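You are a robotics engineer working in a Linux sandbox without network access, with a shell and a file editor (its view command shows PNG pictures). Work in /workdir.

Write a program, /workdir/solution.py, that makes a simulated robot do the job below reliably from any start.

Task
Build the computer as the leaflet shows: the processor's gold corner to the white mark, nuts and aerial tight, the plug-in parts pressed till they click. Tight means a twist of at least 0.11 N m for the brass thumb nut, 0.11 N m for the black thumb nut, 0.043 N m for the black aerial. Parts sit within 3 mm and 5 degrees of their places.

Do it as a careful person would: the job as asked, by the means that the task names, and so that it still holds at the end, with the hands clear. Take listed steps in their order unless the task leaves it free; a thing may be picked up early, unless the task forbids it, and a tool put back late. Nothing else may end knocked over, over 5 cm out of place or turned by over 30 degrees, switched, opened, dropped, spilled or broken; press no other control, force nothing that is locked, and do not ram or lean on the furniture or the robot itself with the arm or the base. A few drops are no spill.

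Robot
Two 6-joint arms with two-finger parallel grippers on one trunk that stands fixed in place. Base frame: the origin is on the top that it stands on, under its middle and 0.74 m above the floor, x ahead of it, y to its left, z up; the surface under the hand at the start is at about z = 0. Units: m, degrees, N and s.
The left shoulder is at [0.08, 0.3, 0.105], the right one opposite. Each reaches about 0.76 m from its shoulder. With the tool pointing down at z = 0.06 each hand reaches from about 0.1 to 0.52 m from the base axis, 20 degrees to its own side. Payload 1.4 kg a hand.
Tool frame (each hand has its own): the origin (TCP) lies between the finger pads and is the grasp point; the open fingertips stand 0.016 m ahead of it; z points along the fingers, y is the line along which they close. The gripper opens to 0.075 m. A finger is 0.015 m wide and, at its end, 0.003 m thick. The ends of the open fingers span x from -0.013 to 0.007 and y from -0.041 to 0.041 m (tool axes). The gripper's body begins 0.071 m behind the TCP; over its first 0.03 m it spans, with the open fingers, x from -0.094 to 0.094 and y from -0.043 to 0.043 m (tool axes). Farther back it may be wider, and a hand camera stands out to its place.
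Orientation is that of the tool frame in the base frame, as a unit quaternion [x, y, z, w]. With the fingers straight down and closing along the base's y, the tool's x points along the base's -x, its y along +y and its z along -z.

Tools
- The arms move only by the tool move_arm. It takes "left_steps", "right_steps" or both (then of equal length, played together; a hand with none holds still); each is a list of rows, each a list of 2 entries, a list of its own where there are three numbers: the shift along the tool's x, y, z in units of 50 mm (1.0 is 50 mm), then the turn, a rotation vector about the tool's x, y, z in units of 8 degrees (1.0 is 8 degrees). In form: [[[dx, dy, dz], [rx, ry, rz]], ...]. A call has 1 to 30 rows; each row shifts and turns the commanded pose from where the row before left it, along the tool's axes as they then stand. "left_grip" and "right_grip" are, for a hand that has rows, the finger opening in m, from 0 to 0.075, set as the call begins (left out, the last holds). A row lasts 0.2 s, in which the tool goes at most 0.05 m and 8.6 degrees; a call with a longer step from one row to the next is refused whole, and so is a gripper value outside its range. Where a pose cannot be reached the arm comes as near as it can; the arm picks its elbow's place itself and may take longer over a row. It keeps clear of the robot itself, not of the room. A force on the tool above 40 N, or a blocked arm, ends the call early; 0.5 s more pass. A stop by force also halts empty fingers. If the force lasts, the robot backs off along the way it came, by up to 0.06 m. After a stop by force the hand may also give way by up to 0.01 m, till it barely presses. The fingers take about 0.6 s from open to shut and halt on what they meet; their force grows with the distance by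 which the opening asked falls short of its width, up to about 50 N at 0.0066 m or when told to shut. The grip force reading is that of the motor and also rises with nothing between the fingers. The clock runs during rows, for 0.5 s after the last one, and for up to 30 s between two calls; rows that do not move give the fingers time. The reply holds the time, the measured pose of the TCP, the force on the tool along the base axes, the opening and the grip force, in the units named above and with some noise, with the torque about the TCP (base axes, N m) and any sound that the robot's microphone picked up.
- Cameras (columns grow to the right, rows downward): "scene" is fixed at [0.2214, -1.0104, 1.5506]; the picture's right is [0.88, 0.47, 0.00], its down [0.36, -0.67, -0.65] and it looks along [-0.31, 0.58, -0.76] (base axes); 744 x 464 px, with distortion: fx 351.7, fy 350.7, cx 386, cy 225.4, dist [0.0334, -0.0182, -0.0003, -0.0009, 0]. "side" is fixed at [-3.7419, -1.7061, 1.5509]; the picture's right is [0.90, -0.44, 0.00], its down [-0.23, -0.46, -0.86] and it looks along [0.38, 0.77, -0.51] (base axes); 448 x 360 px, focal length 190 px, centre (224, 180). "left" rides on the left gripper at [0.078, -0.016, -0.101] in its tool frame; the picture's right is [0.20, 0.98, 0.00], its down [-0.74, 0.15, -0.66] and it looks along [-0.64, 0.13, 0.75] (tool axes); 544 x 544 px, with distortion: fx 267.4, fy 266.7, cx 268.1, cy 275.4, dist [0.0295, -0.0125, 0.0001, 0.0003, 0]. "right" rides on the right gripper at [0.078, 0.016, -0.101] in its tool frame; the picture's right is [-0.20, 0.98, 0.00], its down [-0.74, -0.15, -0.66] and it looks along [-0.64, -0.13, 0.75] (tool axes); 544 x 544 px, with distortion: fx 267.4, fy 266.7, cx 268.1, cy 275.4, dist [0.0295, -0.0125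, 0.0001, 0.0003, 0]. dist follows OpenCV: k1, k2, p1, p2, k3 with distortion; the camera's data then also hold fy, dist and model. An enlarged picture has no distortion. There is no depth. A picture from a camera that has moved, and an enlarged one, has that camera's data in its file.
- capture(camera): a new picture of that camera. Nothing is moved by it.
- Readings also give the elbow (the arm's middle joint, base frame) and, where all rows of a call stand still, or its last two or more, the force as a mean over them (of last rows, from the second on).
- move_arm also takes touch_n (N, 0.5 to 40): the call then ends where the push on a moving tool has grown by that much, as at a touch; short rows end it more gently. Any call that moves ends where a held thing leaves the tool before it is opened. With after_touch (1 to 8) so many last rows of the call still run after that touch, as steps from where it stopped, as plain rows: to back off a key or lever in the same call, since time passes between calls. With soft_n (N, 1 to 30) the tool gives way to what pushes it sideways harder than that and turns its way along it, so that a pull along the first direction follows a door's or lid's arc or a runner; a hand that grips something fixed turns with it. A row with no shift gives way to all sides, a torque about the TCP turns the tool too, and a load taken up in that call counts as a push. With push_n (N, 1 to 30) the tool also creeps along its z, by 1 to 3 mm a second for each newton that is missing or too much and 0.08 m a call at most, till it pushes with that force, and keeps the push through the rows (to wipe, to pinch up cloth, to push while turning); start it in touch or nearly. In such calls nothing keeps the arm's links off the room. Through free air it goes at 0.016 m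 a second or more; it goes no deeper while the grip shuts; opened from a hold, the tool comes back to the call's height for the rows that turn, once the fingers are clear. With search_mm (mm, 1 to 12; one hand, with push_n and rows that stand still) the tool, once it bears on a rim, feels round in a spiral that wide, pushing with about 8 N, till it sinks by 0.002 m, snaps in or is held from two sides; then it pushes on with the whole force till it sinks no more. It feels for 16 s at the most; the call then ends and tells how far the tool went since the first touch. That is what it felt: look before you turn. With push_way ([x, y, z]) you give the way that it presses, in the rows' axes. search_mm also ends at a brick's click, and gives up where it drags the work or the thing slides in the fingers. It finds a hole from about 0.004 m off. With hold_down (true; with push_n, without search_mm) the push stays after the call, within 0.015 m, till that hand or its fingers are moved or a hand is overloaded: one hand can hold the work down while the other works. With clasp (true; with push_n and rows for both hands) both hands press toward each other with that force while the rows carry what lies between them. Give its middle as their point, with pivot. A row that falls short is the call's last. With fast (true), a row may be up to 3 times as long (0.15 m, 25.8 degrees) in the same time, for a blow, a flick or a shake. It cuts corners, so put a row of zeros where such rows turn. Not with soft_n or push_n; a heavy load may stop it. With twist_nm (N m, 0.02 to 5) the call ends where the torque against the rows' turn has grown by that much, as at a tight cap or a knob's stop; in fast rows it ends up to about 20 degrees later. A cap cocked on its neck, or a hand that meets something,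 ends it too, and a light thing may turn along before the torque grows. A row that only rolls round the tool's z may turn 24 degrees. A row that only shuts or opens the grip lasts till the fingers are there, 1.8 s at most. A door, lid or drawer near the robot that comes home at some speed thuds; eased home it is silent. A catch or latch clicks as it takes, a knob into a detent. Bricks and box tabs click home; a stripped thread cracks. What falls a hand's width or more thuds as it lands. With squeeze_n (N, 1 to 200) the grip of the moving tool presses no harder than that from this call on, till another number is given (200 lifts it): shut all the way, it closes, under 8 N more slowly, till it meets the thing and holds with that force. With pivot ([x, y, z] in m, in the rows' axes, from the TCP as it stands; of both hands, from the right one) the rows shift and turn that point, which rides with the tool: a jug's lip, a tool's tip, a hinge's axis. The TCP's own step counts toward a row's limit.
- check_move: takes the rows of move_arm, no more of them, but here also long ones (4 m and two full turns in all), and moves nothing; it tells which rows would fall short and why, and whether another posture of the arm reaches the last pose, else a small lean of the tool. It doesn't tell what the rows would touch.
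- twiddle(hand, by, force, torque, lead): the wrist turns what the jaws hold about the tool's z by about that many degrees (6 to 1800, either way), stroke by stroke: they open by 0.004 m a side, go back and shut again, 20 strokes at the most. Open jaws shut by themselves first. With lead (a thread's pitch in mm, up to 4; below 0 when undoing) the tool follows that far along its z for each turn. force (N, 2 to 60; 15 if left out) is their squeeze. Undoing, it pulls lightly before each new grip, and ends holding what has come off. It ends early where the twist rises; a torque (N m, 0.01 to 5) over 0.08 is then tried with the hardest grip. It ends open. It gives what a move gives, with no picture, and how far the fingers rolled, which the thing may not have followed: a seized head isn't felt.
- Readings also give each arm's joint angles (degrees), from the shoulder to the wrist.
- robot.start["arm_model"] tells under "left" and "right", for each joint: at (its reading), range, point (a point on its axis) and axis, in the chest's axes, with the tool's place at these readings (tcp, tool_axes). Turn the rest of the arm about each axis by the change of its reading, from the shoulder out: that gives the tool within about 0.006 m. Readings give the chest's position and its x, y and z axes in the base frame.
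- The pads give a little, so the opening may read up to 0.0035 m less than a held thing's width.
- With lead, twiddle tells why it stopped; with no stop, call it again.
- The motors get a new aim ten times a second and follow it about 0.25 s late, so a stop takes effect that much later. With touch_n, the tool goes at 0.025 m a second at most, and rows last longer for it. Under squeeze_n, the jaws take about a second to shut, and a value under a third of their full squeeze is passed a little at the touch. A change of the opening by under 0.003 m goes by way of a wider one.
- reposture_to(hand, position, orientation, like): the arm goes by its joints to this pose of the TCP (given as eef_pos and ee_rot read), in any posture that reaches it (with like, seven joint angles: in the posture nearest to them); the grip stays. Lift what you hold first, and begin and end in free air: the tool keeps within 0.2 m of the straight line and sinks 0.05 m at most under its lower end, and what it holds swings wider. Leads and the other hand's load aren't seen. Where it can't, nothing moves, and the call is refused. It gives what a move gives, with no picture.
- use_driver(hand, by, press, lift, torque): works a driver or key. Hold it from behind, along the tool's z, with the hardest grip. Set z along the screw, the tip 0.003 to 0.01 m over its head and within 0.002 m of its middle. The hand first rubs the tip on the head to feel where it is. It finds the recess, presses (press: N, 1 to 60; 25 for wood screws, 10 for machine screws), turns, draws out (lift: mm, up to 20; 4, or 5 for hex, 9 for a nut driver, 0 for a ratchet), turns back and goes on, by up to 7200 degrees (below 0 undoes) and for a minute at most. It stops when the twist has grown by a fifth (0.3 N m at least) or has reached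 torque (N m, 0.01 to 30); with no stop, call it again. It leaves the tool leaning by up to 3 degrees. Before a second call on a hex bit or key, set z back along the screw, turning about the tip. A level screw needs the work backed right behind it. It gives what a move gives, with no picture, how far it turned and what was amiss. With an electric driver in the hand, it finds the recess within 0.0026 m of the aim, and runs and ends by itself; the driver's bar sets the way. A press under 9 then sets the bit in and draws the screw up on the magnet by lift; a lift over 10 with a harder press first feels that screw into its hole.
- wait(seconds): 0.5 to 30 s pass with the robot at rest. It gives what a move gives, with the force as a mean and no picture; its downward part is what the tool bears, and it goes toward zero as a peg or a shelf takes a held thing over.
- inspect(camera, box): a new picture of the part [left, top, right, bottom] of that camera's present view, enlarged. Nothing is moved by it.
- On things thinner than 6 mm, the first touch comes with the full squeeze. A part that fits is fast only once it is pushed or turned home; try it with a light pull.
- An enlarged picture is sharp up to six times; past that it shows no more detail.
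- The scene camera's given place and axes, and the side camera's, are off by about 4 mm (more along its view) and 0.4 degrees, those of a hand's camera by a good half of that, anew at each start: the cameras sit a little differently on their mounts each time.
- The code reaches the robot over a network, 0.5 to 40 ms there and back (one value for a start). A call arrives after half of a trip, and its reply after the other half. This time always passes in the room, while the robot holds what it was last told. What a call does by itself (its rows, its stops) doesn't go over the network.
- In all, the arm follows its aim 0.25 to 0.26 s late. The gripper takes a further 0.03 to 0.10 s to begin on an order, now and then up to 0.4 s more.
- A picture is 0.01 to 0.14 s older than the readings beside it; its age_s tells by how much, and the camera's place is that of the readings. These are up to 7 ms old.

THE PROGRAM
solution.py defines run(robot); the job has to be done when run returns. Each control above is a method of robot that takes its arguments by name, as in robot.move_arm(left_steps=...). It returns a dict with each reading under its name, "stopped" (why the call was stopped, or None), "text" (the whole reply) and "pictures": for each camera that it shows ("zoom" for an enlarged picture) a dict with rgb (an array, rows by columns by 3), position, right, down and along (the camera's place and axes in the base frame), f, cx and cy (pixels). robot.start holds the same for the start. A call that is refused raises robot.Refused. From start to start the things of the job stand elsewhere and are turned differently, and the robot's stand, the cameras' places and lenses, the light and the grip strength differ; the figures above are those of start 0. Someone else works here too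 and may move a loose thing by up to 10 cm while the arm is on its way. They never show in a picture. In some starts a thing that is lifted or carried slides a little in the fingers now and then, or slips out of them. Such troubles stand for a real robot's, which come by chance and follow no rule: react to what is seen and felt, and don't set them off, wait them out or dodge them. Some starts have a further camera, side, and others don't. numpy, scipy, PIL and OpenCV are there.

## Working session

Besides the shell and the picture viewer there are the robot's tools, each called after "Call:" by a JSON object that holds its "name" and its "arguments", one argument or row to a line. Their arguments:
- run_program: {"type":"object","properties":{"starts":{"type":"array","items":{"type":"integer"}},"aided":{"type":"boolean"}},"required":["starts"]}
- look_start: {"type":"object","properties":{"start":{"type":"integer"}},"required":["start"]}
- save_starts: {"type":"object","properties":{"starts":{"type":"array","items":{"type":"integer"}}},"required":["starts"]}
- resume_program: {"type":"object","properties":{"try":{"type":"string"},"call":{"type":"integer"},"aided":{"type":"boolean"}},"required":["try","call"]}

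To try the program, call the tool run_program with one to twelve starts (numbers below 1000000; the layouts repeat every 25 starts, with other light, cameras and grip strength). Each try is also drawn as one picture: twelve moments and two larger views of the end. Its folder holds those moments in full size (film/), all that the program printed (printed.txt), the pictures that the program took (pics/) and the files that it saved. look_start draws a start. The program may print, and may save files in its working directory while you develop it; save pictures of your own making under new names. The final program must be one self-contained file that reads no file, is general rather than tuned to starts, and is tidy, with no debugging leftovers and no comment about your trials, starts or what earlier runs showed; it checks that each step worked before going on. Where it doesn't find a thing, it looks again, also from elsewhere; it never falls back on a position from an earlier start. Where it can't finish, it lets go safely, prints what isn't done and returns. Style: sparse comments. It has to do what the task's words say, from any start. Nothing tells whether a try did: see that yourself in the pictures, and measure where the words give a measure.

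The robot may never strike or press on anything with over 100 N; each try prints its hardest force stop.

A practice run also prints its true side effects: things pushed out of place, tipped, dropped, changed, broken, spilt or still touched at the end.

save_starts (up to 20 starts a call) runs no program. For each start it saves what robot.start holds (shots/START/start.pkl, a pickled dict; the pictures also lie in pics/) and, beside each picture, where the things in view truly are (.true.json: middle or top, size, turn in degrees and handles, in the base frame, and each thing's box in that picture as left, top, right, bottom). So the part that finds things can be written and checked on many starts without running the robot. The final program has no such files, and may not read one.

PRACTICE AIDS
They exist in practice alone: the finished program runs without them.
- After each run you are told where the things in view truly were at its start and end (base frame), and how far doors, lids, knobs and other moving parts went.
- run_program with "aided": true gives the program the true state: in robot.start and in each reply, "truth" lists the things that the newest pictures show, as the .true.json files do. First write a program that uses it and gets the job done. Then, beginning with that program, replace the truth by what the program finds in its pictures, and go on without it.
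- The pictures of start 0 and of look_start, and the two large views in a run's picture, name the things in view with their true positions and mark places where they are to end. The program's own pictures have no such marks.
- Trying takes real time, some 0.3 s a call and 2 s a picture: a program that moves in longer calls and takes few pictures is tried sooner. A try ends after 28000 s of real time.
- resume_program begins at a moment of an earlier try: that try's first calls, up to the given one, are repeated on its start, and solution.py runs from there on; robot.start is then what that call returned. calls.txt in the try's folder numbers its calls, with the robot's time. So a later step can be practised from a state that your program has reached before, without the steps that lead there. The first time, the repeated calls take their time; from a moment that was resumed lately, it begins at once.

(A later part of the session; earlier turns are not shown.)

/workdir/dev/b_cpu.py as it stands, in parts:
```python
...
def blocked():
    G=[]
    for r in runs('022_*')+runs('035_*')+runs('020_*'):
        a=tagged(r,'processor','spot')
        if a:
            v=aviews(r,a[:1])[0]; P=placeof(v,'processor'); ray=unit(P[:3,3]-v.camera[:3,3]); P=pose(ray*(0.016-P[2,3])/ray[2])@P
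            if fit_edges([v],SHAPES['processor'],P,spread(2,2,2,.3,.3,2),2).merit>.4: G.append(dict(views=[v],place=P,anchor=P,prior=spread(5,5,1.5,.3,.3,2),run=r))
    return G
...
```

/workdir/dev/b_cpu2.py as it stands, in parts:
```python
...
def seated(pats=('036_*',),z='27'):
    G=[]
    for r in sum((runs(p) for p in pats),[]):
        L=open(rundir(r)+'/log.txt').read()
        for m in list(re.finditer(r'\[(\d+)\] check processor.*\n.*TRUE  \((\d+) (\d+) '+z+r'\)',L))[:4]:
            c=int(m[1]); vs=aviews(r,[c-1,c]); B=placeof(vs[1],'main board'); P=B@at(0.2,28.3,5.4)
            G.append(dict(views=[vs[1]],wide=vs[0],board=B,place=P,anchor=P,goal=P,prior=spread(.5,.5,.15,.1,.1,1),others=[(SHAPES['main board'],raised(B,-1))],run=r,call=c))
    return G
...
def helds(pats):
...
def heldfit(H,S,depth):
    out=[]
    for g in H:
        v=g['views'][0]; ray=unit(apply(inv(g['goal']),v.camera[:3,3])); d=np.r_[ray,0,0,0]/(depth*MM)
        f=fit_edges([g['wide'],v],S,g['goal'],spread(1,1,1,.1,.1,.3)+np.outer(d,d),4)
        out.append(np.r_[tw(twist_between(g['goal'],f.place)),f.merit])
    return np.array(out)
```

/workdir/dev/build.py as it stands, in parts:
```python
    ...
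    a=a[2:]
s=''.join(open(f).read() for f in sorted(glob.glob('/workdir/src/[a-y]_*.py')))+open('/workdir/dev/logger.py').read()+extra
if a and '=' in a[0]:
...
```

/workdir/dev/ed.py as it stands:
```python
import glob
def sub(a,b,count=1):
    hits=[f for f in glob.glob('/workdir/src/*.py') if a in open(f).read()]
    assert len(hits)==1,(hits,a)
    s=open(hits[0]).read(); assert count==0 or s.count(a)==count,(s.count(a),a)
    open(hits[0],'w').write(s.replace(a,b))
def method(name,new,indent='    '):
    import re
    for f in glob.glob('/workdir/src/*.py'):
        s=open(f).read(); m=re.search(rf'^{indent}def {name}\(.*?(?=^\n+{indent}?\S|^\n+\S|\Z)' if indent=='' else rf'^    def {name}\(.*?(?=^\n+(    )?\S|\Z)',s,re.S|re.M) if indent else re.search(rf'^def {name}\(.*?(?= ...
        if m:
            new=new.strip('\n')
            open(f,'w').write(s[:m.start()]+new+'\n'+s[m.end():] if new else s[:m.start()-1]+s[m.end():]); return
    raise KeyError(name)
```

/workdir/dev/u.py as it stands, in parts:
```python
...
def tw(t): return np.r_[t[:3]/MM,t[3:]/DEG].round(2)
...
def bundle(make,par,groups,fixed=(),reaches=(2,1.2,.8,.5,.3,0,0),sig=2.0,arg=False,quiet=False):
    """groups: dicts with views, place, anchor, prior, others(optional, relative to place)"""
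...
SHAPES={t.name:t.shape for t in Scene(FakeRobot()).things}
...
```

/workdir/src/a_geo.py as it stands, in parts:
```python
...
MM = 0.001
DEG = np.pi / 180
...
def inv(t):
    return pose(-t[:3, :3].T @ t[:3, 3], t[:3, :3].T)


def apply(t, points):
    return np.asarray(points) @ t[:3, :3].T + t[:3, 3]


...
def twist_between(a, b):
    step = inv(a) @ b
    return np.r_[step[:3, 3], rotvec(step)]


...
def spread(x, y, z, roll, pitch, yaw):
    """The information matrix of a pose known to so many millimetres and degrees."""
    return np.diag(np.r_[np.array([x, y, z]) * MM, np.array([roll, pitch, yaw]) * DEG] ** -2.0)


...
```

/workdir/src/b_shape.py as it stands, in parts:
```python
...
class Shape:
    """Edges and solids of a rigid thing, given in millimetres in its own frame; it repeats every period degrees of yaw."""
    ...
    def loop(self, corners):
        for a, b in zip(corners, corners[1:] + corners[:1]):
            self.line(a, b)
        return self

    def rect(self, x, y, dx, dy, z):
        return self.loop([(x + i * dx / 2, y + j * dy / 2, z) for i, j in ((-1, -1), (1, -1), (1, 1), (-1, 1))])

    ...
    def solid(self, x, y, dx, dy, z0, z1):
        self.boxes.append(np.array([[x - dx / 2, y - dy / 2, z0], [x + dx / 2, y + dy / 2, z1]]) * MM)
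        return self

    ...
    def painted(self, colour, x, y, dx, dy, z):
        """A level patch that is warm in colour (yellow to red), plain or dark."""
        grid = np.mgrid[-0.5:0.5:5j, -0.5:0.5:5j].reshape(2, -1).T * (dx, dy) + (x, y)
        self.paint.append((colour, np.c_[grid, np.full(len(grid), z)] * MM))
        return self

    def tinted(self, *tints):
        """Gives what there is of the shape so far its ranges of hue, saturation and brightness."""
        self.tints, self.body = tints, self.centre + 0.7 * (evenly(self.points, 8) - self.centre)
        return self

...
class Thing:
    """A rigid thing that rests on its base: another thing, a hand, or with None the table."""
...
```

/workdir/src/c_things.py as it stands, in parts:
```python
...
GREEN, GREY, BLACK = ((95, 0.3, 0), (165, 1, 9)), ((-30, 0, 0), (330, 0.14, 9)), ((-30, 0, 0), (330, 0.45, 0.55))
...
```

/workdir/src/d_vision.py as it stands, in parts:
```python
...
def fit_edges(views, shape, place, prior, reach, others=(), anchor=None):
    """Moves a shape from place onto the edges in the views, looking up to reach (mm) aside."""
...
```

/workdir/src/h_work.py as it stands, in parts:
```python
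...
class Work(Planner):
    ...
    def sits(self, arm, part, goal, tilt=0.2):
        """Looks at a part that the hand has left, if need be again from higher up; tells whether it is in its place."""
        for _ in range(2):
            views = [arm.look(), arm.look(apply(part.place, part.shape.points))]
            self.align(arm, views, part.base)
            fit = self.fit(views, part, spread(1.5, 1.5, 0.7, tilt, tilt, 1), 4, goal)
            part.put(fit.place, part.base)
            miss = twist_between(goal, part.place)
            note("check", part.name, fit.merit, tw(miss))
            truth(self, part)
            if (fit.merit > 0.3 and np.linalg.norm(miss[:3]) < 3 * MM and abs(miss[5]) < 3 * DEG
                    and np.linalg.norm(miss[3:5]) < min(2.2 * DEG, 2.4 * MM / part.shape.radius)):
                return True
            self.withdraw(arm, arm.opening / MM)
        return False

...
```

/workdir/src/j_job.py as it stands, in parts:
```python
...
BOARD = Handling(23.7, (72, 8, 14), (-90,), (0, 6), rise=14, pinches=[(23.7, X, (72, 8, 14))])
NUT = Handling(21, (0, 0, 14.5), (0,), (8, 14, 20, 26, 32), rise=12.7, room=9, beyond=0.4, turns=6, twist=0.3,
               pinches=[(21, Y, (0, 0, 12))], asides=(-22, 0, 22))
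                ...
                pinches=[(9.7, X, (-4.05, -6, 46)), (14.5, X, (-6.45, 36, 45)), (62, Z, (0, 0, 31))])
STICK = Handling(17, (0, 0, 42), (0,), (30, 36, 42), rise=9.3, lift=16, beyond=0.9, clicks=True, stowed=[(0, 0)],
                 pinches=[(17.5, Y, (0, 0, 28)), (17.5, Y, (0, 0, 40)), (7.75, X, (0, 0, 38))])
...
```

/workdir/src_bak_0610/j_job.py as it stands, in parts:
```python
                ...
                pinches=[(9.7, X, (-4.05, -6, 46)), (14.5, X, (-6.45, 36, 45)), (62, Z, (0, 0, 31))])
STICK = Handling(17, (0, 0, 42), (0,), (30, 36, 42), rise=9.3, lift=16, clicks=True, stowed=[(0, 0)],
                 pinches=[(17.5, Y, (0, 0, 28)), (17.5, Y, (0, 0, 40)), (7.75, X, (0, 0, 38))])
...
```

```bash
cd /workdir && grep -n "    def fit" -A8 src/g_scene.py; grep -n "def board_shape" -A30 src/c_things.py; ./py <<'E'
from b_cpu2 import *
G=seated(('036_*','035_*')); T=seated(('035_*','022_*'),'29')
np.set_printoptions(precision=2,suppress=True,linewidth=150)
def free(G,S,tilt=3,oth=True):
    out=[]
    for g in G:
        f=fit_edges([g['wide'],g['views'][0]],S,g['goal'],spread(1.5,1.5,.7,tilt,tilt,1),4,[Thing('b',SHAPES['main board'],local=g['board'])])
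        c=apply(inv(g['goal'])@f.place,np.array([(x,y,0) for x in (-19,19) for y in (-19,19)])*MM)[:,2]/MM
        out.append(np.r_[tw(twist_between(g['goal'],f.place)),c.max(),f.merit])
    return np.array(out)
S=SHAPES['processor']
A=free(G,S); print('seated',A.mean(0),A.std(0),np.linalg.norm(A[:,3:5],axis=1).max(),A[:,6].max())
A=free(T,S); print('tilted',np.linalg.norm(A[:,3:5],axis=1),A[:,6],A[:,7])
E
```

```text
40:    def fit(self, views, thing, prior, reach, anchor=None):
41-        return fit_edges(views, thing.shape, thing.place, prior, reach, self.around(thing), anchor)
42-
43-    def detail(self, view, thing):
44-        return view.detail(thing.shape, thing.place, [other for other in self.around(thing) if other.base is not thing])
45-
46-    def search(self, views, thing, area=TABLE, prior=LEVEL, count=12):
47-        """The best fit of a thing that stands anywhere in the area, if there is a good one."""
48-        before, best = (thing.base, thing.local), None
75:def board_shape():
76-    shape = Shape(2.5).rect(0, 0, 170, 170, 0).solid(0, 0, 170, 170, -1.6, 0).tinted(GREEN)
77-    for x, y in BOARD_HOLES:
78-        shape.circle(x, y, 2.65, 0)
79-    for x, y, dx, dy in ((-40, 71, 12, 12), (-18, 71, 14, 8), (-50, -12, 10, 10), (30, -12, 16, 8), (0, -73, 40, 8)):
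80-        shape.rect(x, y, dx + 0.5, dy + 0.5, 0.6)
81-    shape.loop([(-34.1, 62.3, 0), (-19.7, 62.3, 0), (-34.1, 47.9, 0)])
82-    shape.box(0, 28, 43.7, 43.7, 0, 5.4).rect(0, 28, 32.3, 32.3, 5.5).painted("warm", 0, 28, 26, 26, 5.5)
83-    for x in (-43, 43):
84-        shape.rod(x, 28, 3.4, 0, 36.8).flanks(x, 28, 1.85, 1.85, 37, 52)
85-    for y in (-30, -55):
86-        shape.box(4, y, 139.7, 8.4, 0, 6)
87-    shape.box(-76, 8, 8.3, 46.8, 0, 9).box(72, 16, 23.4, 61.7, 0, 23.5).box(72, 30, 11.3, 18.7, 23.5, 32.8)
88-    for k in range(5):
89-        shape.circle(4 + 9 * k, 74.1, 2.75, 7.6)
90-    return shape.flanks(72, -2, 2.85, 2.85, 28, 34)
91-
92-
93-def processor_shape():
94-    shape = Shape(1.2).rect(0, 0, 38, 38, 1.5).solid(0, 0, 38, 38, 0, 1.5).rect(0, 0, 35.4, 35.4, 4.1).solid(0, 0, 35.4, 35.4, 0, 4.1)
95-    shape.spacing = 0.6
96-    shape.tinted(GREY, GREEN).loop([(-2.6, 17.35, 4.4), (-17.35, 2.6, 4.4), (-17.35, 17.35, 4.4)])
97-    return shape.painted("warm", -13.5, 13.5, 5, 5, 4.4).painted("plain", 5, -5, 20, 20, 4.4)
98-
99-
100-def sink_shape():
101-    shape = Shape(1.5, 180).box(0, 0, 56, 56, 3.4, 32).solid(0, 0, 40, 40, 0, 3).tinted(GREY).painted("plain", 0, 0, 50, 50, 32)
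102-    for x in (-1, 1):
103-        shape.rect(x * 40.45, 0, 24.9, 21.4, 32).solid(x * 40.45, 0, 24.9, 21.4, 28, 32).circle(x * 43, 0, 2.95, 32)
104-        for y in (-1, 1):
105-            shape.flanks(x * 23.5, y * 23.5, 1.65, 1.65, 33, 38)
seated [ 0.45  0.13 -0.89  0.07 -1.57 -0.14 -0.27  0.7 ] [0.21 0.2  0.49 0.4  0.73 0.38 0.47 0.09] 3.401249770305027 1.237019951488824
tilted [3.68 3.54 3.71 3.61 3.41 3.34 3.76 3.75 3.43 3.03 5.26] [1.66 1.43 1.6  1.49 1.92 1.73 2.15 1.9  1.89 1.48 3.16] [0.6  0.67 0.63 0.65 0.57 0.71 0.63 0.69 0.45 0.7  0.68]
```

```bash
cd /workdir && ./py <<'E'
from b_cpu2 import *
G=seated(('036_*','035_*','022_*')); T=seated(('035_*','022_*'),'29'); H=helds(('036_*',))
np.set_printoptions(precision=2,suppress=True,linewidth=170)
def free(G,S,tilt=3,oth=True):
    out=[]
    for g in G:
        f=fit_edges([g['wide'],g['views'][0]],S,g['goal'],spread(1.5,1.5,.7,tilt,tilt,1),4,[Thing('b',SHAPES['main board'],local=g['board'])])
        c=apply(inv(g['goal'])@f.place,np.array([(x,y,0) for x in (-19,19) for y in (-19,19)])*MM)[:,2]/MM
        out.append(np.r_[tw(twist_between(g['goal'],f.place)),c.max(),f.merit])
    return np.array(out)
def mk(p):
    s=Shape(1.2).rect(0,0,38,38,p['sz']).solid(0,0,38,38,0,p['sz']).solid(0,0,34.6,34.6,0,3.9).rect(p['lx'],p['ly'],p['ldx'],p['ldy'],4)
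    s.spacing=.6
    n,l=p['lx']-p['ldx']/2,p['ly']+p['ldy']/2
    return s.tinted(GREY,GREEN).loop([(p['gx'],l,4),(n,p['gy'],4),(n,l,4)])
p=dict(sz=1.5,lx=0,ly=0,ldx=35.5,ldy=35,gx=-2.7,gy=2.4)
bundle(mk,p,G+H,sig=.7,quiet=True)
for q in (p,{**p,'sz':1.5},{**p,'sz':1.2},dict(sz=1.5,lx=0,ly=0,ldx=35.4,ldy=35.1,gx=-2.6,gy=2.5)):
    print({k:round(float(v),2) for k,v in q.items()}); S=mk(q)
    A=free(G,S); print('seated',A.mean(0),A.std(0),np.sort(np.linalg.norm(A[:,3:5],axis=1))[-4:],np.sort(A[:,6])[-4:])
    A=free(T,S); print('tilted',np.sort(np.linalg.norm(A[:,3:5],axis=1))[:4],np.sort(A[:,6])[:4])
    A=heldfit(H,S,2); print('held',A.mean(0),A.std(0))
E
```

```text
{'sz': -0.07, 'lx': -0.54, 'ly': -0.22, 'ldx': 35.55, 'ldy': 34.96, 'gx': -3.14, 'gy': 2.23}
seated [ 0.61  0.14  0.02  0.21 -0.13 -0.14  0.26  0.77] [0.27 0.25 0.22 0.58 0.42 0.36 0.36 0.08] [1.44 1.56 1.69 1.74] [0.91 0.97 1.   1.07]
tilted [2.78 3.54 3.85 4.15] [2.01 2.45 2.47 2.57]
held [ 0.68  0.23 -0.11 -0.01 -0.03  0.04  0.56] [0.76 0.55 0.68 0.02 0.08 0.08 0.15]
{'sz': 1.5, 'lx': -0.54, 'ly': -0.22, 'ldx': 35.55, 'ldy': 34.96, 'gx': -3.14, 'gy': 2.23}
seated [ 0.7   0.15 -0.21  0.03  0.05 -0.25  0.19  0.62] [0.3  0.25 0.27 0.77 0.99 0.39 0.43 0.06] [2.01 2.2  2.44 3.81] [0.83 1.04 1.07 1.65]
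tilted [2.34 3.24 3.42 3.52] [0.46 0.58 2.07 2.11]
held [ 0.71  0.22 -0.07 -0.   -0.02  0.01  0.51] [0.82 0.53 1.01 0.01 0.05 0.12 0.1 ]
{'sz': 1.2, 'lx': -0.54, 'ly': -0.22, 'ldx': 35.55, 'ldy': 34.96, 'gx': -3.14, 'gy': 2.23}
seated [ 0.64  0.13 -0.14  0.08 -0.27 -0.26  0.31  0.62] [0.27 0.22 0.28 0.88 1.   0.42 0.45 0.07] [2.12 2.38 3.47 3.53] [1.05 1.14 1.59 1.86]
tilted [3.2  3.57 4.14 4.17] [2.34 2.35 2.39 2.39]
held [ 0.46  0.15  0.19 -0.01 -0.02 -0.01  0.51] [0.91 0.64 0.89 0.02 0.06 0.11 0.1 ]
{'sz': 1.5, 'lx': 0.0, 'ly': 0.0, 'ldx': 35.4, 'ldy': 35.1, 'gx': -2.6, 'gy': 2.5}
seated [ 0.45  0.03 -0.52  0.3  -1.22 -0.13  0.16  0.66] [0.29 0.24 0.55 0.82 0.59 0.47 0.58 0.07] [2.22 2.25 2.3  2.55] [0.9  1.42 1.43 1.85]
tilted [2.62 3.11 3.12 3.23] [1.19 1.2  1.56 1.65]
held [-0.01 -0.17  0.29 -0.01 -0.   -0.02  0.52] [0.58 0.57 0.91 0.02 0.04 0.1  0.13]
```

```bash
cd /workdir && ./py <<'E'
from b_cpu2 import *
import b_cpu
G=seated(('036_*','035_*','022_*')); T=seated(('035_*','022_*'),'29'); H=helds(('036_*',)); B=b_cpu.blocked()
np.set_printoptions(precision=2,suppress=True,linewidth=170)
def free(G,S,tilt=3,oth=True):
    out=[]
    for g in G:
        f=fit_edges([g['wide'],g['views'][0]],S,g['goal'],spread(1.5,1.5,.7,tilt,tilt,1),4,[Thing('b',SHAPES['main board'],local=g['board'])])
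        c=apply(inv(g['goal'])@f.place,np.array([(x,y,0) for x in (-19,19) for y in (-19,19)])*MM)[:,2]/MM
        out.append(np.r_[tw(twist_between(g['goal'],f.place)),c.max(),f.merit])
    return np.array(out)
def mk(x,y,d,z):
    s=Shape(1.2).rect(x,y,d,d,z).solid(x,y,d,d,0,max(z,.01)).solid(0,0,34.9,34.9,0,4).rect(0,0,35.55,34.95,4)
    s.spacing=.6
    return s.tinted(GREY,GREEN).loop([(-2.6,17.48,4),(-17.78,2.45,4),(-17.78,17.48,4)])
for q in ((.54,.22,38,0),(0,.13,37.76,1),(0,0,37.76,1)):
    print(q); S=mk(*q)
    A=free(G,S); print('seated',A.mean(0),A.std(0),np.sort(np.linalg.norm(A[:,3:5],axis=1))[-4:],np.sort(A[:,6])[-4:])
    A=free(T,S); print('tilted',np.sort(np.linalg.norm(A[:,3:5],axis=1))[:4],np.sort(A[:,6])[:4])
    A=heldfit(H,S,2); print('held',A.mean(0),A.std(0))
    print('block',np.mean([[fit_edges(g['views'],s,g['place'],spread(2,2,2,.3,.3,2),2).merit for s in (S,SHAPES['processor'])] for g in B],0))
E
```

```text
(0.54, 0.22, 38, 0)
seated [ 0.05 -0.07  0.06  0.29 -0.15 -0.11  0.35  0.77] [0.27 0.25 0.3  0.59 0.58 0.37 0.49 0.08] [1.69 1.71 1.81 2.21] [0.97 1.09 1.11 2.58]
tilted [2.72 3.58 4.12 4.17] [2.03 2.53 2.56 2.61]
held [ 0.28  0.02 -0.13 -0.01 -0.03  0.01  0.55] [0.49 0.54 0.66 0.02 0.08 0.07 0.15]
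block [0.68 0.69]
(0, 0.13, 37.76, 1)
seated [ 0.16 -0.08 -0.16 -0.06 -0.28 -0.25  0.14  0.65] [0.21 0.24 0.19 0.6  0.59 0.35 0.29 0.08] [1.98 2.02 2.06 2.1 ] [0.6  0.62 0.62 1.04]
tilted [3.12 3.67 4.11 4.17] [2.36 2.51 2.54 2.56]
held [ 0.32  0.04 -0.2  -0.01 -0.04 -0.04  0.53] [0.46 0.48 0.52 0.02 0.07 0.07 0.13]
block [0.67 0.69]
(0, 0, 37.76, 1)
seated [ 0.24 -0.02 -0.3   0.31 -0.43 -0.13 -0.02  0.65] [0.2  0.2  0.18 0.62 0.53 0.34 0.4  0.09] [2.25 2.27 2.33 2.35] [0.72 0.73 0.75 1.14]
tilted [3.57 3.91 4.01 4.04] [2.26 2.32 2.37 2.51]
held [ 0.34  0.06 -0.23 -0.   -0.04 -0.03  0.52] [0.47 0.48 0.56 0.02 0.06 0.07 0.12]
block [0.7  0.69]
```

```bash
cd /workdir && python - <<'E'
import sys
sys.path.insert(0,'/workdir/dev')
from ed import *
sub("Shape(1.2).rect(0, 0, 38, 38, 1.5).solid(0, 0, 38, 38, 0, 1.5).rect(0, 0, 35.4, 35.4, 4.1).solid(0, 0, 35.4, 35.4, 0, 4.1)",
    "Shape(1.2).rect(0, 0, 37.76, 37.76, 1).solid(0, 0, 37.76, 37.76, 0, 1).rect(0, 0, 35.55, 34.95, 4).solid(0, 0, 34.9, 34.9, 0, 4)")
sub("[(-2.6, 17.35, 4.4), (-17.35, 2.6, 4.4), (-17.35, 17.35, 4.4)]","[(-2.6, 17.48, 4), (-17.78, 2.45, 4), (-17.78, 17.48, 4)]")
sub('-13.5, 13.5, 5, 5, 4.4).painted("plain", 5, -5, 20, 20, 4.4)','-13.5, 13.5, 5, 5, 4.1).painted("plain", 5, -5, 20, 20, 4.1)')
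sub("min(2.2 * DEG, 2.4 * MM","min(2.9 * DEG, 2.4 * MM")
sub("lift=16, beyond=0.9, clicks=True,","lift=16, clicks=True,")
sub("beyond=0.4, turns=6","beyond=0.35, turns=6")
E
./py <<'E'
from u import *
for k,s in SHAPES.items(): print(k, round(s.radius*1000), round(2.4*MM/s.radius/DEG,1))
E
W=170 dev/lg 036_start115 "far black" | grep -v stroke | head -60
```

```text
frame 180 0.8
parts stand 119 1.2
main board 122 1.1
processor 26 5.2
heat sink 55 2.5
fan 40 3.4
power supply 58 2.4
brass nut 13 10.6
black nut 13 10.6
memory stick 69 2.0
disk 61 2.2
network card 57 2.4
boot stick 27 5.0
aerial 50 2.8
robot 475 0.3
[432] ===== far black nut 645.7
[432] arcs [None, None, (109, -11), (119, -21), (129, -21)]
[436] choose black nut (0.9 1.9) (0 0 14.5 0 -26 0) (-29 -20 143 50 63 -88) 25 2
[440] spot black nut 0.75 0.56 (-0.29 0.24 1.77 0.01 0.03 -0.01)
[446] shut 18.5 (-0.55 0.12 0.61 -0.11 0.25 0.17)
[453] base 0.74 0.74 (1.52 -0.81 1.38 0.03 0.31 0.23)
[453] held 0.61 (-0.58 0.21 -0.38 -0.01 0.15 0.04) 0.71 (0.02 0.35 -1.22 -0.03 1.15 0.02) 
[457] base 0.69 0.69 (-0.19 -0.25 -0.59 0.05 -0.19 -0.08)
[457] held 0.61 (-0.58 0.24 -0.38 -0.01 0.15 0.05) 0.72 (0.01 0.34 -1.21 -0.04 1.15 0.02) 
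[457] TRUE  (394 84 87) yaw -87.0 tilt 0 (79 94) 
[464]   press 2.5 (-1.21 -1.68 10.11) (-0.61 0.55 -0.12) (-0.8 -1 -0.1)
[465]   press 2.5 (-1.1 -1.31 6.28) (-0.79 0.57 -0.03) (0.5 1 1.1)
[468]   press 2.5 (-0.14 0.45 4.07) (-0.22 -0.06 -0.07) (0.4 0.1 1.9)
[469] TRUE  (394 83 73) yaw -87.0 tilt 0 (65 80) 
[512] >> move_arm 761.2 stopped in row 3 (right hand): the force on the tool passed its limit at 40 N (the readings are from after the stop); the commanded pose is now th
[513] RETRY the right arm was stopped 
[516] >> move_arm 765.7 stopped in row 4 (right hand): the force on the tool passed its limit at 40 N (the readings are from after the stop); the commanded pose is now th
[517] arcs [None, None, (109, -11), (119, -21), (119, -21)]
[521] base 0.72 0.72 (1 -0.99 -0.32 0.21 0 0.18)
[531] TRUE 90 (394 84 71) yaw -84.0 tilt 0 (64 79) 
[540] tighten (0.01 0.07) (0.05 0.1 0.06 0.14 0.08 0.01 0.01) 18.6
[557] TRUE 337 (394 84 71) yaw -12.0 tilt 0 (63 78) 
[567] tighten (0.08 0.07) (-0.06 0.01 0.09 0.1 0.13 0.13 0.05 -0.01) 19.6
[581] TRUE 581 (394 84 70) yaw 167.0 tilt 0 (63 78) 
[594] tighten (0.06 0.08) (0.03 0.2 0 0.12 0.06 0.09 0.14 0.14 0.04 0.07 0.01) 19.4
[609] TRUE 813 (394 84 70) yaw -69.0 tilt 0 (62 77) 
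[623] tighten (0.08 0.07) (0.04 0.17 0.12 0.12 0.14 0.1 0.15 0.16 0.12 0.05 0.04 0.08) 19.7
[644] TRUE 1042 (394 84 70) yaw 118.0 tilt 0 (62 77) 
[652] tighten (0.11 0.06) (0.04 0.14 0.14 0.03 0.04 0.09) 19.7
[665] TRUE 1295 (394 84 69) yaw -152.0 tilt 0 (62 77) 
[678] tighten (0.06 0.07) (0.13 -0.02 0.08 0.13 0.09 0.07 0.05 0.14 0 0.04 0.09) 19.8
[697] TRUE 1527 (394 84 69) yaw 9.0 tilt 0 (61 76) 
[706] tighten (0.07 0.07) (0.03 0.06 0.1 0.12 0.11 0.02 0.02) 18.2
[724] TRUE 1776 (394 84 68) yaw 96.0 tilt 0 (61 76) 
[734] tighten (0.06 0.1) (0.11 0.08 0.03 0.11 0.12 0.05 0.01 0.07) 18.6
[753] TRUE 2018 (394 84 68) yaw -12.0 tilt 0 (60 76) 
[788] tighten (-0.01 -0.13) (0.08 0.09 0.07 0.08 0.08 0.08 0.09 0.12 0.08 0.09 0.1 0.09 0.14 0.09 0.08 0.12 0.1 0.1 0.08 0.1 0.09 0.1 0.12 0.12 0.09 0.11 0.13 0.1 0.09 0.
[788] RETRY there is nothing on the stud 
[791] arcs [None, None, (109, -11), (119, -21), (119, -21)]
[794] base 0.68 0.69 (1.54 1.53 0.96 -0.01 0.21 -0.23)
[807] TRUE 90 (394 84 68) yaw -12.0 tilt 0 (60 76) 
[816] tighten (-0.02 0.03) (0.23 0.24 0.2 0.17 0.3 0.37 0.33) 18.6
[817] TRUE tight (394 84 68) yaw -25.0 tilt 0 (60 76) 
[828] base 0.74 0.74 (2.61 1.64 -0.36 0.2 -0.07 0.21)
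[828] check black nut 0.65 (-0.03 0.73 -0.4 -0.12 -0.05 0)
[828] TRUE  (394 84 68) yaw -148.0 tilt 0 (61 76) 
[828] ===== near black nut 1160.2
[828] arcs [(167, -53), (167, -43), (157, -33), (147, -33), (147, -23)]
[830] choose black nut (0.8 1.6) (0 0 14.5 0 -8 0) (-17 -32 148 57 97 89) 25 2
[834] spot black nut 0.82 0.64 (1.31 0.63 0.74 0 0.02 -0.02)
[840] shut 19.0 (-0.23 -0.33 -0.21 0.08 0.22 0.07)
[847] base 0.69 0.7 (2.14 0.66 2.36 0.02 0.37 0.19)
[847] held 0.69 (-0.27 -0.03 -0.21 -0.01 0.03 0.01) 0.68 (0.04 0.07 -0.65 -0.06 0.47 0.01) 
[851] base 0.69 0.69 (-0.03 -0.16 -0.34 0.01 -0.02 0.02)
[851] held 0.73 (-0.25 -0.01 -0.22 -0.01 0.04 0.01) 0.73 (0.1 0.08 -0.74 -0.06 0.52 0.01) 
[851] TRUE  (309 83 87) yaw 113.0 tilt 0 (79 94) 
[863]   press 2.5 (0.13 -0.73 2.63) (-0.19 0.05 -0.07) (-6.7 -10.5 -4.4)
[864] TRUE  (308 84 73) yaw 114.0 tilt 0 (65 80) 
[887] TRUE 2344 (308 84 68) yaw 67.0 tilt 0 (61 76) 
[904] tighten (0.02 0.04) (0.18 0.17 0.12 0.18 0.19 0.22 0.2 0.23 0.27 0.27 0.28 0.27 0.32 0.35 0.32) 19.6
```

```bash
cd /workdir && awk -F'[][]' '($2>=457 && $2<=517) || ($2>=735 && $2<=756)' runs/036_start115/log.txt | cut -c1-150
```

```text
[457] base 0.69 0.69 (-0.19 -0.25 -0.59 0.05 -0.19 -0.08)
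[457] held 0.61 (-0.58 0.24 -0.38 -0.01 0.15 0.05) 0.72 (0.01 0.34 -1.21 -0.04 1.15 0.02) 
[457] TRUE  (394 84 87) yaw -87.0 tilt 0 (79 94) 
[458]   settle 17.2 (0.69 0.34 2.35) (0 0.09 -0.14) (-3 -2.5 -1.5)
[459]   settle 16.2 (0.12 0.12 -1.15) (-0.14 0.27 -0.02) (1.5 1.8 0.3)
[460]   settle 15.2 (-0.21 -0.68 -0.77) (-0.32 0.32 -0.08) (2.7 1.6 0.9)
[461]   settle 14.2 (-0.21 -0.68 0.23) (-0.32 0.32 -0.08) (2.3 1.8 -0.5)
[462]   settle 13.2 (0.37 0.34 0.8) (-0.08 0.18 -0.03) (1.7 0.5 1)
[463]   settle 12.2 (0.47 0.25 2.1) (-0.08 0.18 -0.03) (1.5 1.3 -0.4)
[464]   press 2.5 (-1.21 -1.68 10.11) (-0.61 0.55 -0.12) (-0.8 -1 -0.1)
[465]   press 2.5 (-1.1 -1.31 6.28) (-0.79 0.57 -0.03) (0.5 1 1.1)
[466]   settle 3.28 (0.85 0.11 1.36) (-0.41 0.23 0.06) (1.6 1.1 -0.3)
[467]   settle 0.28 (0.43 0.41 4.21) (-0.36 0.13 0.05) (2.5 1.7 2.4)
[468]   press 2.5 (-0.14 0.45 4.07) (-0.22 -0.06 -0.07) (0.4 0.1 1.9)
[469] TRUE  (394 83 73) yaw -87.0 tilt 0 (65 80) 
[470]   stroke 89.64 (3.67 7.4 12.32) 19.0 (-7.4 -11.7 -4.9) -0.07
[471]   stroke -139.88 (3.99 7.51 7.9) 30.0 (-8.5 -9.1 -4.6) 0.01
[472]   settle 0 (-1.07 1.38 -3.37) (-0.42 0.29 0.1) (-4.1 -3.1 -2.8)
[474]   settle 0 (5.43 11.22 4.68) (1.98 -0.85 0.2) (0.7 1.7 -0.1)
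[475]   settle 0 (0.65 2.48 -1.11) (-0.41 -0.27 -0.09) (6.5 7 2.6)
[476]   settle 0 (0.71 1.88 -1.04) (-0.5 -0.21 -0.07) (5.3 4.2 0.8)
[477]   stroke 139.74 (1.21 2.98 4.05) 19.0 (-7.1 -12.9 -0.8) -0.03
[478]   stroke -139.45 (6.7 -1.79 13.03) 30.1 (-8.9 -9.3 -4.8) 0.03
[479]   settle 0 (3.97 0.45 -2.13) (-0.08 0.04 -0.16) (-9.1 -8.4 -6.1)
[481]   settle 0 (-1.15 2.71 0.4) (-0.14 0.57 -0.65) (1.8 2.5 -1.2)
[482]   settle 0 (-1.7 0.66 -0.06) (-0.03 0.62 0.29) (2.8 3.1 0.6)
[483]   stroke 139.99 (1.56 2.11 4.8) 19.0 (-3.8 -7.8 0.2) -0.0
[484]   stroke -138.94 (5.3 -12.42 12.46) 30.0 (-10.5 -13.2 -2.1) 0.0
[485]   settle 0 (-0.8 -0.44 1.84) (-0.12 0.26 0.31) (-9.8 -8.6 -5.6)
[486]   stroke 140.24 (2.9 6.34 10.6) 20.4 (-6.3 -9.6 -3.7) -0.03
[487]   stroke -139.31 (9.26 -7.18 13.55) 30.6 (-6.9 -9.3 -2.5) 0.03
[488]   settle 0 (-1.21 5.22 -3.39) (0.8 1.19 0.55) (-11.2 -7.9 -5.9)
[490]   settle 0 (-3.18 5.28 -5.09) (0.39 1.55 0.3) (-4.4 -3.6 -4.1)
[492]   settle 0 (-2.55 2.31 0.65) (0.56 1.07 0.47) (4.3 4.8 1.1)
[493]   settle 0 (-2 1.15 0.22) (0.68 0.88 0.78) (2.8 4.2 1.6)
[494]   settle 0 (-1.93 -0.18 -0.53) (0.48 0.87 0.61) (-1 0.5 -1.9)
[495]   stroke 140.65 (5.07 6.18 9.23) 20.2 (-5.8 -10.7 -0.3) -0.02
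[496]   stroke -138.56 (4.43 -13.51 5.78) 30.2 (-10 -9.9 -4.2) 0.03
[497]   settle 0 (0.19 -17.78 -2.72) (-2.73 0.82 -1.06) (3.3 -0.3 0.4)
[499]   settle 0 (2.09 -14.59 -1.41) (-1.34 0.11 -0.46) (4.7 1.9 2.8)
[500]   settle 0 (1.81 -14.41 -1.52) (-1.35 0.11 -0.46) (0.4 -2.8 -1.1)
[501]   settle 0 (2.03 -13.99 -1.48) (-1.25 0.05 -0.48) (4.7 -0.3 1.4)
[502]   settle 0 (2.11 -12.81 -1.78) (-0.72 -0.29 -0.25) (4.5 0.4 1.1)
[503]   settle 0 (1.96 -11 -1.82) (-0.76 -0.57 -0.29) (0.2 -4.6 -2.1)
[504]   settle 0 (-5.02 4.3 1.09) (1.42 -0.08 1.15) (-2.5 -4.6 -1.5)
[505]   settle 0 (-5.26 4.63 3.09) (1.44 0.18 1.19) (-2.4 -3.8 -1.9)
[506]   stroke 141.77 (10.37 6.16 13.66) 18.8 (-4.9 -10.3 -0.1) -0.01
[507]   stroke -140.7 (-7.61 1.14 15.47) 29.8 (-10.1 -12.5 -1.1) 0.01
[508]   settle 0 (-6.38 1.98 9.82) (1.02 0.79 0.13) (-11.5 -10.1 -4.7)
[509]   settle 0 (-4.1 2.59 10.27) (1.29 0.5 0.31) (2.6 2.2 4.4)
[510]   stroke 140.21 (4.1 6.88 13.64) 0.0 (-6.8 -12.7 -2.2) -0.06
[511]   stroke -140.11 (3.31 5.23 28.71) 30.0 (-9.3 -8.8 1.9) 0.11
[512] >> move_arm 761.2 stopped in row 3 (right hand): the force on the tool passed its limit at 40 N (the readings are from after the stop); the comm
[513] RETRY the right arm was stopped 
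[516] >> move_arm 765.7 stopped in row 4 (right hand): the force on the tool passed its limit at 40 N (the readings are from after the stop); the comm
[517] arcs [None, None, (109, -11), (119, -21), (119, -21)]
[735]   stroke 103.16 (-1.2 3.11 0.6) 20.4 (-6.4 -11.2 -4.1) -0.09
[736]   stroke -137.9 (5.2 -12.2 9.65) 30.5 (-8.3 -8.6 -3.6) 0.09
[737]   settle 0 (0.73 -16.02 -1.81) (-2.73 0.7 -0.97) (-0.7 -3 -0.7)
[738]   settle 0 (2.02 -14.79 -1.61) (-2.2 0.52 -0.62) (4.2 0.7 2.8)
[739]   settle 0 (1.62 -14.71 -1.66) (-1.78 0.4 -0.34) (6.4 2.1 3.1)
[740]   settle 0 (1.23 -14.8 -1.79) (-1.29 0.24 -0.24) (4.8 -0.3 3.1)
[741]   settle 0 (0.86 -14.62 -1.81) (-1.33 0.27 -0.49) (-1.1 -6.3 -0.9)
[742]   settle 0 (1.4 -14.03 -1.48) (-1.29 0.09 -0.36) (7.3 -0.3 1.5)
[743]   settle 0 (1.23 -13.82 -1.75) (-1.21 0.05 -0.54) (2 -4.4 0.2)
[744]   settle 0 (1.2 -13.69 -1.73) (-1.12 0.14 -0.44) (0.8 -6.4 -1.3)
[745]   stroke 139.29 (-0.13 3.36 4.7) 20.0 (-7.1 -11.3 0.9) 0.01
[746]   stroke -139.21 (-11.64 -15.81 5.32) 29.8 (-8.5 -14.9 -1.8) 0.1
[747]   settle 0 (-15.13 -19.58 -1.7) (-2.68 3.44 -0.31) (4.9 -2.7 5.2)
[748]   settle 0 (-16.88 -17.64 2.79) (-2.39 2.18 0.19) (4.1 -1.5 0.8)
[749]   settle 0 (-17.09 -17.93 3.89) (-2.39 2.18 0.19) (7 2.3 0.1)
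[750]   settle 0 (-17.18 -17.83 3.49) (-2.39 2.18 0.19) (-2.2 -5.7 -3.1)
[751]   settle 0 (-17.18 -17.83 3.59) (-2.39 2.18 0.19) (-1.3 -6.7 -3)
[752]   settle 0 (-17.18 -17.83 3.59) (-2.39 2.18 0.19) (-1 -6.7 -3.6)
[753] TRUE 2018 (394 84 68) yaw -12.0 tilt 0 (60 76) 
```

```bash
cd /workdir && grep -n "def track" -A22 dev/u.py; cat dev/logger.py | head -70; for n in 112 114 117 118 119 120 121 122; do echo $n; awk '/===== far black/{f=1} /===== near/{f=0} f&&/stroke/' runs/036_start$n/log.txt | head -4 | cut -c1-90; done
```

```text
197:def track(run,side):
198-    C=calls(run); s=C[0][3]; ch=Chain(s['arm_model'][side],np.array(s['chest position']))
199-    rd=lambda o:pose(o[side+'_eef_pos'],Rotation.from_quat(o[side+'_ee_rot']).as_matrix())
200-    T=rd(s); out=[]
201-    for n,name,kw,o in C[1:]:
202-        if side+'_steps' in kw and name=='move_arm':
203-            for a,b in kw[side+'_steps']: T=T@pose(np.array(a)*.05,rot(np.array(b)*8*DEG))
204-            q0=np.array(o[side+'_joint angles'])[MOVING_JOINTS]*DEG
205-            out.append((n,ch.inverse(T,q0)/DEG,ch.inverse(rd(o),q0)/DEG,q0/DEG,o))
206-    return ch,out
207-def staged(n,cls=None):
208-    job=(cls or Job)(FakeRobot(n)); L=layout(n)
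209-    def P(name,k=0,z=None):
210-        p=L[name][k].copy()
211-        if z is not None: p[2,3]=z*MM
212-        return p
213-    for t,name in ((job.frame,'computer frame'),(job.board,'main board'),(job.processor,'processor'),(job.sink,'heat sink'),(job.fan,'cooling fan'),(job.supply,'power supply')):
214-        if name in L: t.put(P(name,0,t.height))
215-    for ts,name in ((job.brass,'brass thumb nut'),(job.black,'black thumb nut')):
216-        for k,t in enumerate(ts):
217-            if k<len(L.get(name,[])): t.put(P(name,k))
218-    job.frame.put(at(350,0,6.5))
219-    m=max(L['memory stick'],key=lambda p:p[1,3]); job.stand.put(m@at(0,-66,-8))
--
287:def track(run,side):
288-    C=calls(run); s=C[0][3]; ch=Chain(s['arm_model'][side],np.array(s['chest position']))
289-    rd=lambda o:pose(o[side+'_eef_pos'],Rotation.from_quat(o[side+'_ee_rot']).as_matrix())
290-    T=rd(s); out=[]
291-    for n,name,kw,o in C[1:]:
292-        if name=='reposture_to' and kw['hand']==side: T=pose(kw['position'],Rotation.from_quat(kw['orientation']).as_matrix())
293-        if side+'_steps' in kw and name=='move_arm' and 'text' in o:
294-            for a,b in kw[side+'_steps']: T=T@pose(np.array(a)*.05,rot(np.array(b)*8*DEG))
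295-            q0=np.array(o[side+'_joint angles'])[MOVING_JOINTS]*DEG
296-            a,b=ch.inverse(T,q0),ch.inverse(rd(o),q0)
297-            if a is not None and b is not None: out.append((n,a/DEG,b/DEG,q0/DEG,o))
298-    return ch,out


import pickle as _pickle, time as _time, traceback as _tb, base64 as _b64
_LOGF = [None]; _CALL = [0]; _LAST = [None]; _TIME = [0]
def note(*a):
    if _LOGF[0] is None: _LOGF[0] = open('log.txt', 'a')
    print(f'[{_CALL[0]}]', *['(' + ' '.join(f'{y:g}' for y in np.round(x, 2) + 0.0) + ')' if isinstance(x, np.ndarray) else round(float(x), 2) if isinstance(x, (float, np.floating)) else x for x in a], file=_LOGF[0], flush=True)
def keep(tag, **k):
    with open('keep.pkl', 'ab') as f: _pickle.dump(dict(tag=tag, call=_CALL[0], **k), f)
def tw(t): return np.r_[t[:3] / MM, t[3:] / DEG].round(2)
def tp(t): return tw(np.r_[t[:3, 3], rotvec(t)])
def _things(arm): return [(t.name, t.place, t.base is arm) for t in arm.things]
def _flush():
    if _LAST[0]:
        call, v = _LAST[0]; keep('after', view=call, camera=v.camera, things=_things(v.arm)); _LAST[0] = None
class _Proxy:
    def __init__(s, robot):
        s._r = robot; s.start = robot.start; s.Refused = robot.Refused; s._f = open('calls.pkl', 'wb'); s._put('start', {}, robot.start)
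    def _put(s, name, kw, o):
        o = dict(o); s.last = o
        if 'pictures' in o: o['pictures'] = {k: {a: b for a, b in v.items() if a != 'rgb'} for k, v in o['pictures'].items()}
        _pickle.dump((_CALL[0], name, kw, o), s._f); s._f.flush()
    def __getattr__(s, name):
        def call(**kw):
            _flush(); _CALL[0] += 1
            try: o = getattr(s._r, name)(**kw)
            except s.Refused as e:
                note('REFUSED', name, str(e)); s._put(name, kw, {'refused': str(e)}); raise
            s._put(name, kw, o); _TIME[0] = o.get('t', _TIME[0])
            extra = [l for l in o['text'].split('\n') if l and not l.startswith(('t:', 'left_', 'right_', 'chest', 'left joints', 'right joints', 'stops so far', 'stopped in'))]
            if name not in ('capture', 'inspect', 'check_move') and (extra or o.get('stopped')): note('>>', name, o.get('t'), o.get('stopped'), ' | '.join(extra))
            return o
        return call
_look = Arm.look
def _look2(self, *a, **k):
    v = _look(self, *a, **k)
    keep('view', side=self.side, camera=v.camera, mount=self.mount, opening=self.opening, joints=self.joints, shift=self.shift, things=_things(self))
    _LAST[0] = _CALL[0], v
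    return v
Arm.look = _look2
def truth(job, part, tag=''):
    c = [t for t in job.left.robot.last.get('truth') or [] if all(w in t['name'] for w in part.name.split())]
    if c:
        t = min(c, key=lambda t: np.linalg.norm(t['centre'][:2] - part.place[:2, 3]))
        note('TRUE', tag, np.array(t['centre']) / MM, 'yaw', t['yaw'], 'tilt', t.get('tilt'), np.array(t['foot_top_z']) / MM, {k: v for k, v in t.items() if k not in ('name', 'centre', 'yaw', 'tilt', 'foot_top_z', 'box', 'size')} or '')
_steps = Job.steps
def _steps2(job):
    out = _steps(job)
    if not job.handlings: return out
    only = _ONLY.get(round(float(job.left.robot.start['pictures']['scene']['position'][0]), 4), _ONLY.get(None)) if isinstance(_ONLY, dict) else _ONLY
    for n in only or []:
        if n.startswith('x_'): globals()[n](job)
    only = [n for n in only or [] if not n.startswith('x_')]
    return [m for n in only for m in out if n.replace('_', ' ') in m[0]] if only else out
Job.steps = _steps2
_run = run
def run(robot):
    t0 = _time.process_time(); p = _Proxy(robot)
    try: _run(p)
    except Exception: note(_tb.format_exc()); print(_tb.format_exc()[-200:])
    note('===== end', _TIME[0]); _flush()
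112
[468]   stroke 89.76 (1.21 -0.03 1.42) 19.9 (-2.8 -4.3 -2) -0.03
[469]   stroke -139.82 (-0.24 0.61 -2.04) 29.9 (-3.9 -3.4 -2.3) 0.01
[476]   stroke 139.51 (2.25 -0.21 4.71) 19.4 (2.5 5.1 2.4) -0.06
[477]   stroke -139.96 (-0.06 0.78 3.34) 30.5 (3.9 4.1 0.6) 0.01
114
[508]   stroke 89.41 (-1.89 0.89 2.52) 18.9 (-2.7 -5.7 -2.7) -0.04
[509]   stroke -139.63 (-1.96 0.84 -0.99) 29.8 (3.8 1.5 -0.4) 0.01
[510]   stroke 139.7 (0.35 0.68 1.35) 18.9 (3.5 4.9 3.6) -0.09
[511]   stroke -139.62 (-1.43 -1.21 -2.39) 30.1 (-9.6 -7.6 -5) -0.02
117
[437]   stroke 89.41 (-0.69 0.14 1.08) 19.2 (-4.1 -10 -4.1) -0.01
[438]   stroke -139.65 (-0.56 3.24 2.82) 30.1 (-9.8 -6.7 -2.9) -0.08
[444]   stroke 139.64 (1.38 -0.79 4.26) 18.9 (3.5 7.2 1.9) 0.04
[445]   stroke -139.86 (-0.61 -0.75 -0.6) 29.7 (-8.5 -6.3 -4.9) -0.03
118
[438]   stroke 69.56 (0.21 -0.02 1.7) 18.8 (-4.7 -9.2 -3.4) -0.12
[439]   stroke -109.48 (0.49 3.27 5.44) 29.8 (5 3.3 4.4) 0.03
[443]   stroke 109.98 (-0.32 -0.28 -0.04) 20.1 (3.5 3.9 2.4) -0.06
[444]   stroke -109.67 (0.71 0.47 5.32) 30.2 (4.5 4.4 4.8) 0.02
119
[475]   stroke 79.61 (0.94 0.1 2.35) 18.7 (-0.8 -2 -2.6) -0.15
[476]   stroke -119.67 (-1.44 -0.39 0.48) 29.9 (1.9 1.7 0.8) 0.03
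[477]   stroke 119.69 (1.22 0.04 1.96) 20.1 (-2.5 -4.3 -0.6) -0.0
[478]   stroke -119.82 (0.37 0.28 0.26) 30.3 (11.1 10.4 4.4) 0.14
120
[533]   stroke 79.62 (0.64 -0.25 0.92) 19.9 (-2.5 -4.6 -1.7) -0.03
[534]   stroke -119.45 (-1.13 0.88 -1.8) 29.7 (2.4 2.4 1.2) 0.06
[535]   stroke 119.64 (3 -0.5 -1.28) 18.8 (-2.2 -4.9 -0.1) -0.04
[536]   stroke -119.92 (-1.16 0.39 -0.53) 30.0 (-4 -3.1 -1.4) 0.04
121
[483]   stroke 69.76 (0.39 0.08 0.84) 20.2 (-2.2 -4.9 -2.1) -0.02
[484]   stroke -109.89 (-1.84 -0.28 1.64) 30.2 (-3.7 -3.9 -1.1) -0.0
[485]   stroke 109.4 (2.11 -0.31 3.8) 18.7 (0.5 0.6 0.6) -0.07
[486]   stroke -109.16 (-0.68 0.55 0.43) 29.9 (-4.5 -2.7 -2.9) -0.01
122
[579]   stroke 89.91 (0.2 0.37 2.32) 18.8 (1.6 1.3 -1.8) -0.08
[580]   stroke -139.99 (-2.93 -0.4 -1.04) 29.7 (-3.7 -1.9 -3.1) -0.03
[583]   stroke 139.78 (1.18 0.28 3.52) 19.1 (-3.3 -5.8 -2.3) -0.01
[584]   stroke -139.58 (-2.43 -1.3 -1.66) 30.0 (-8.9 -6.6 -4.4) -0.03
```

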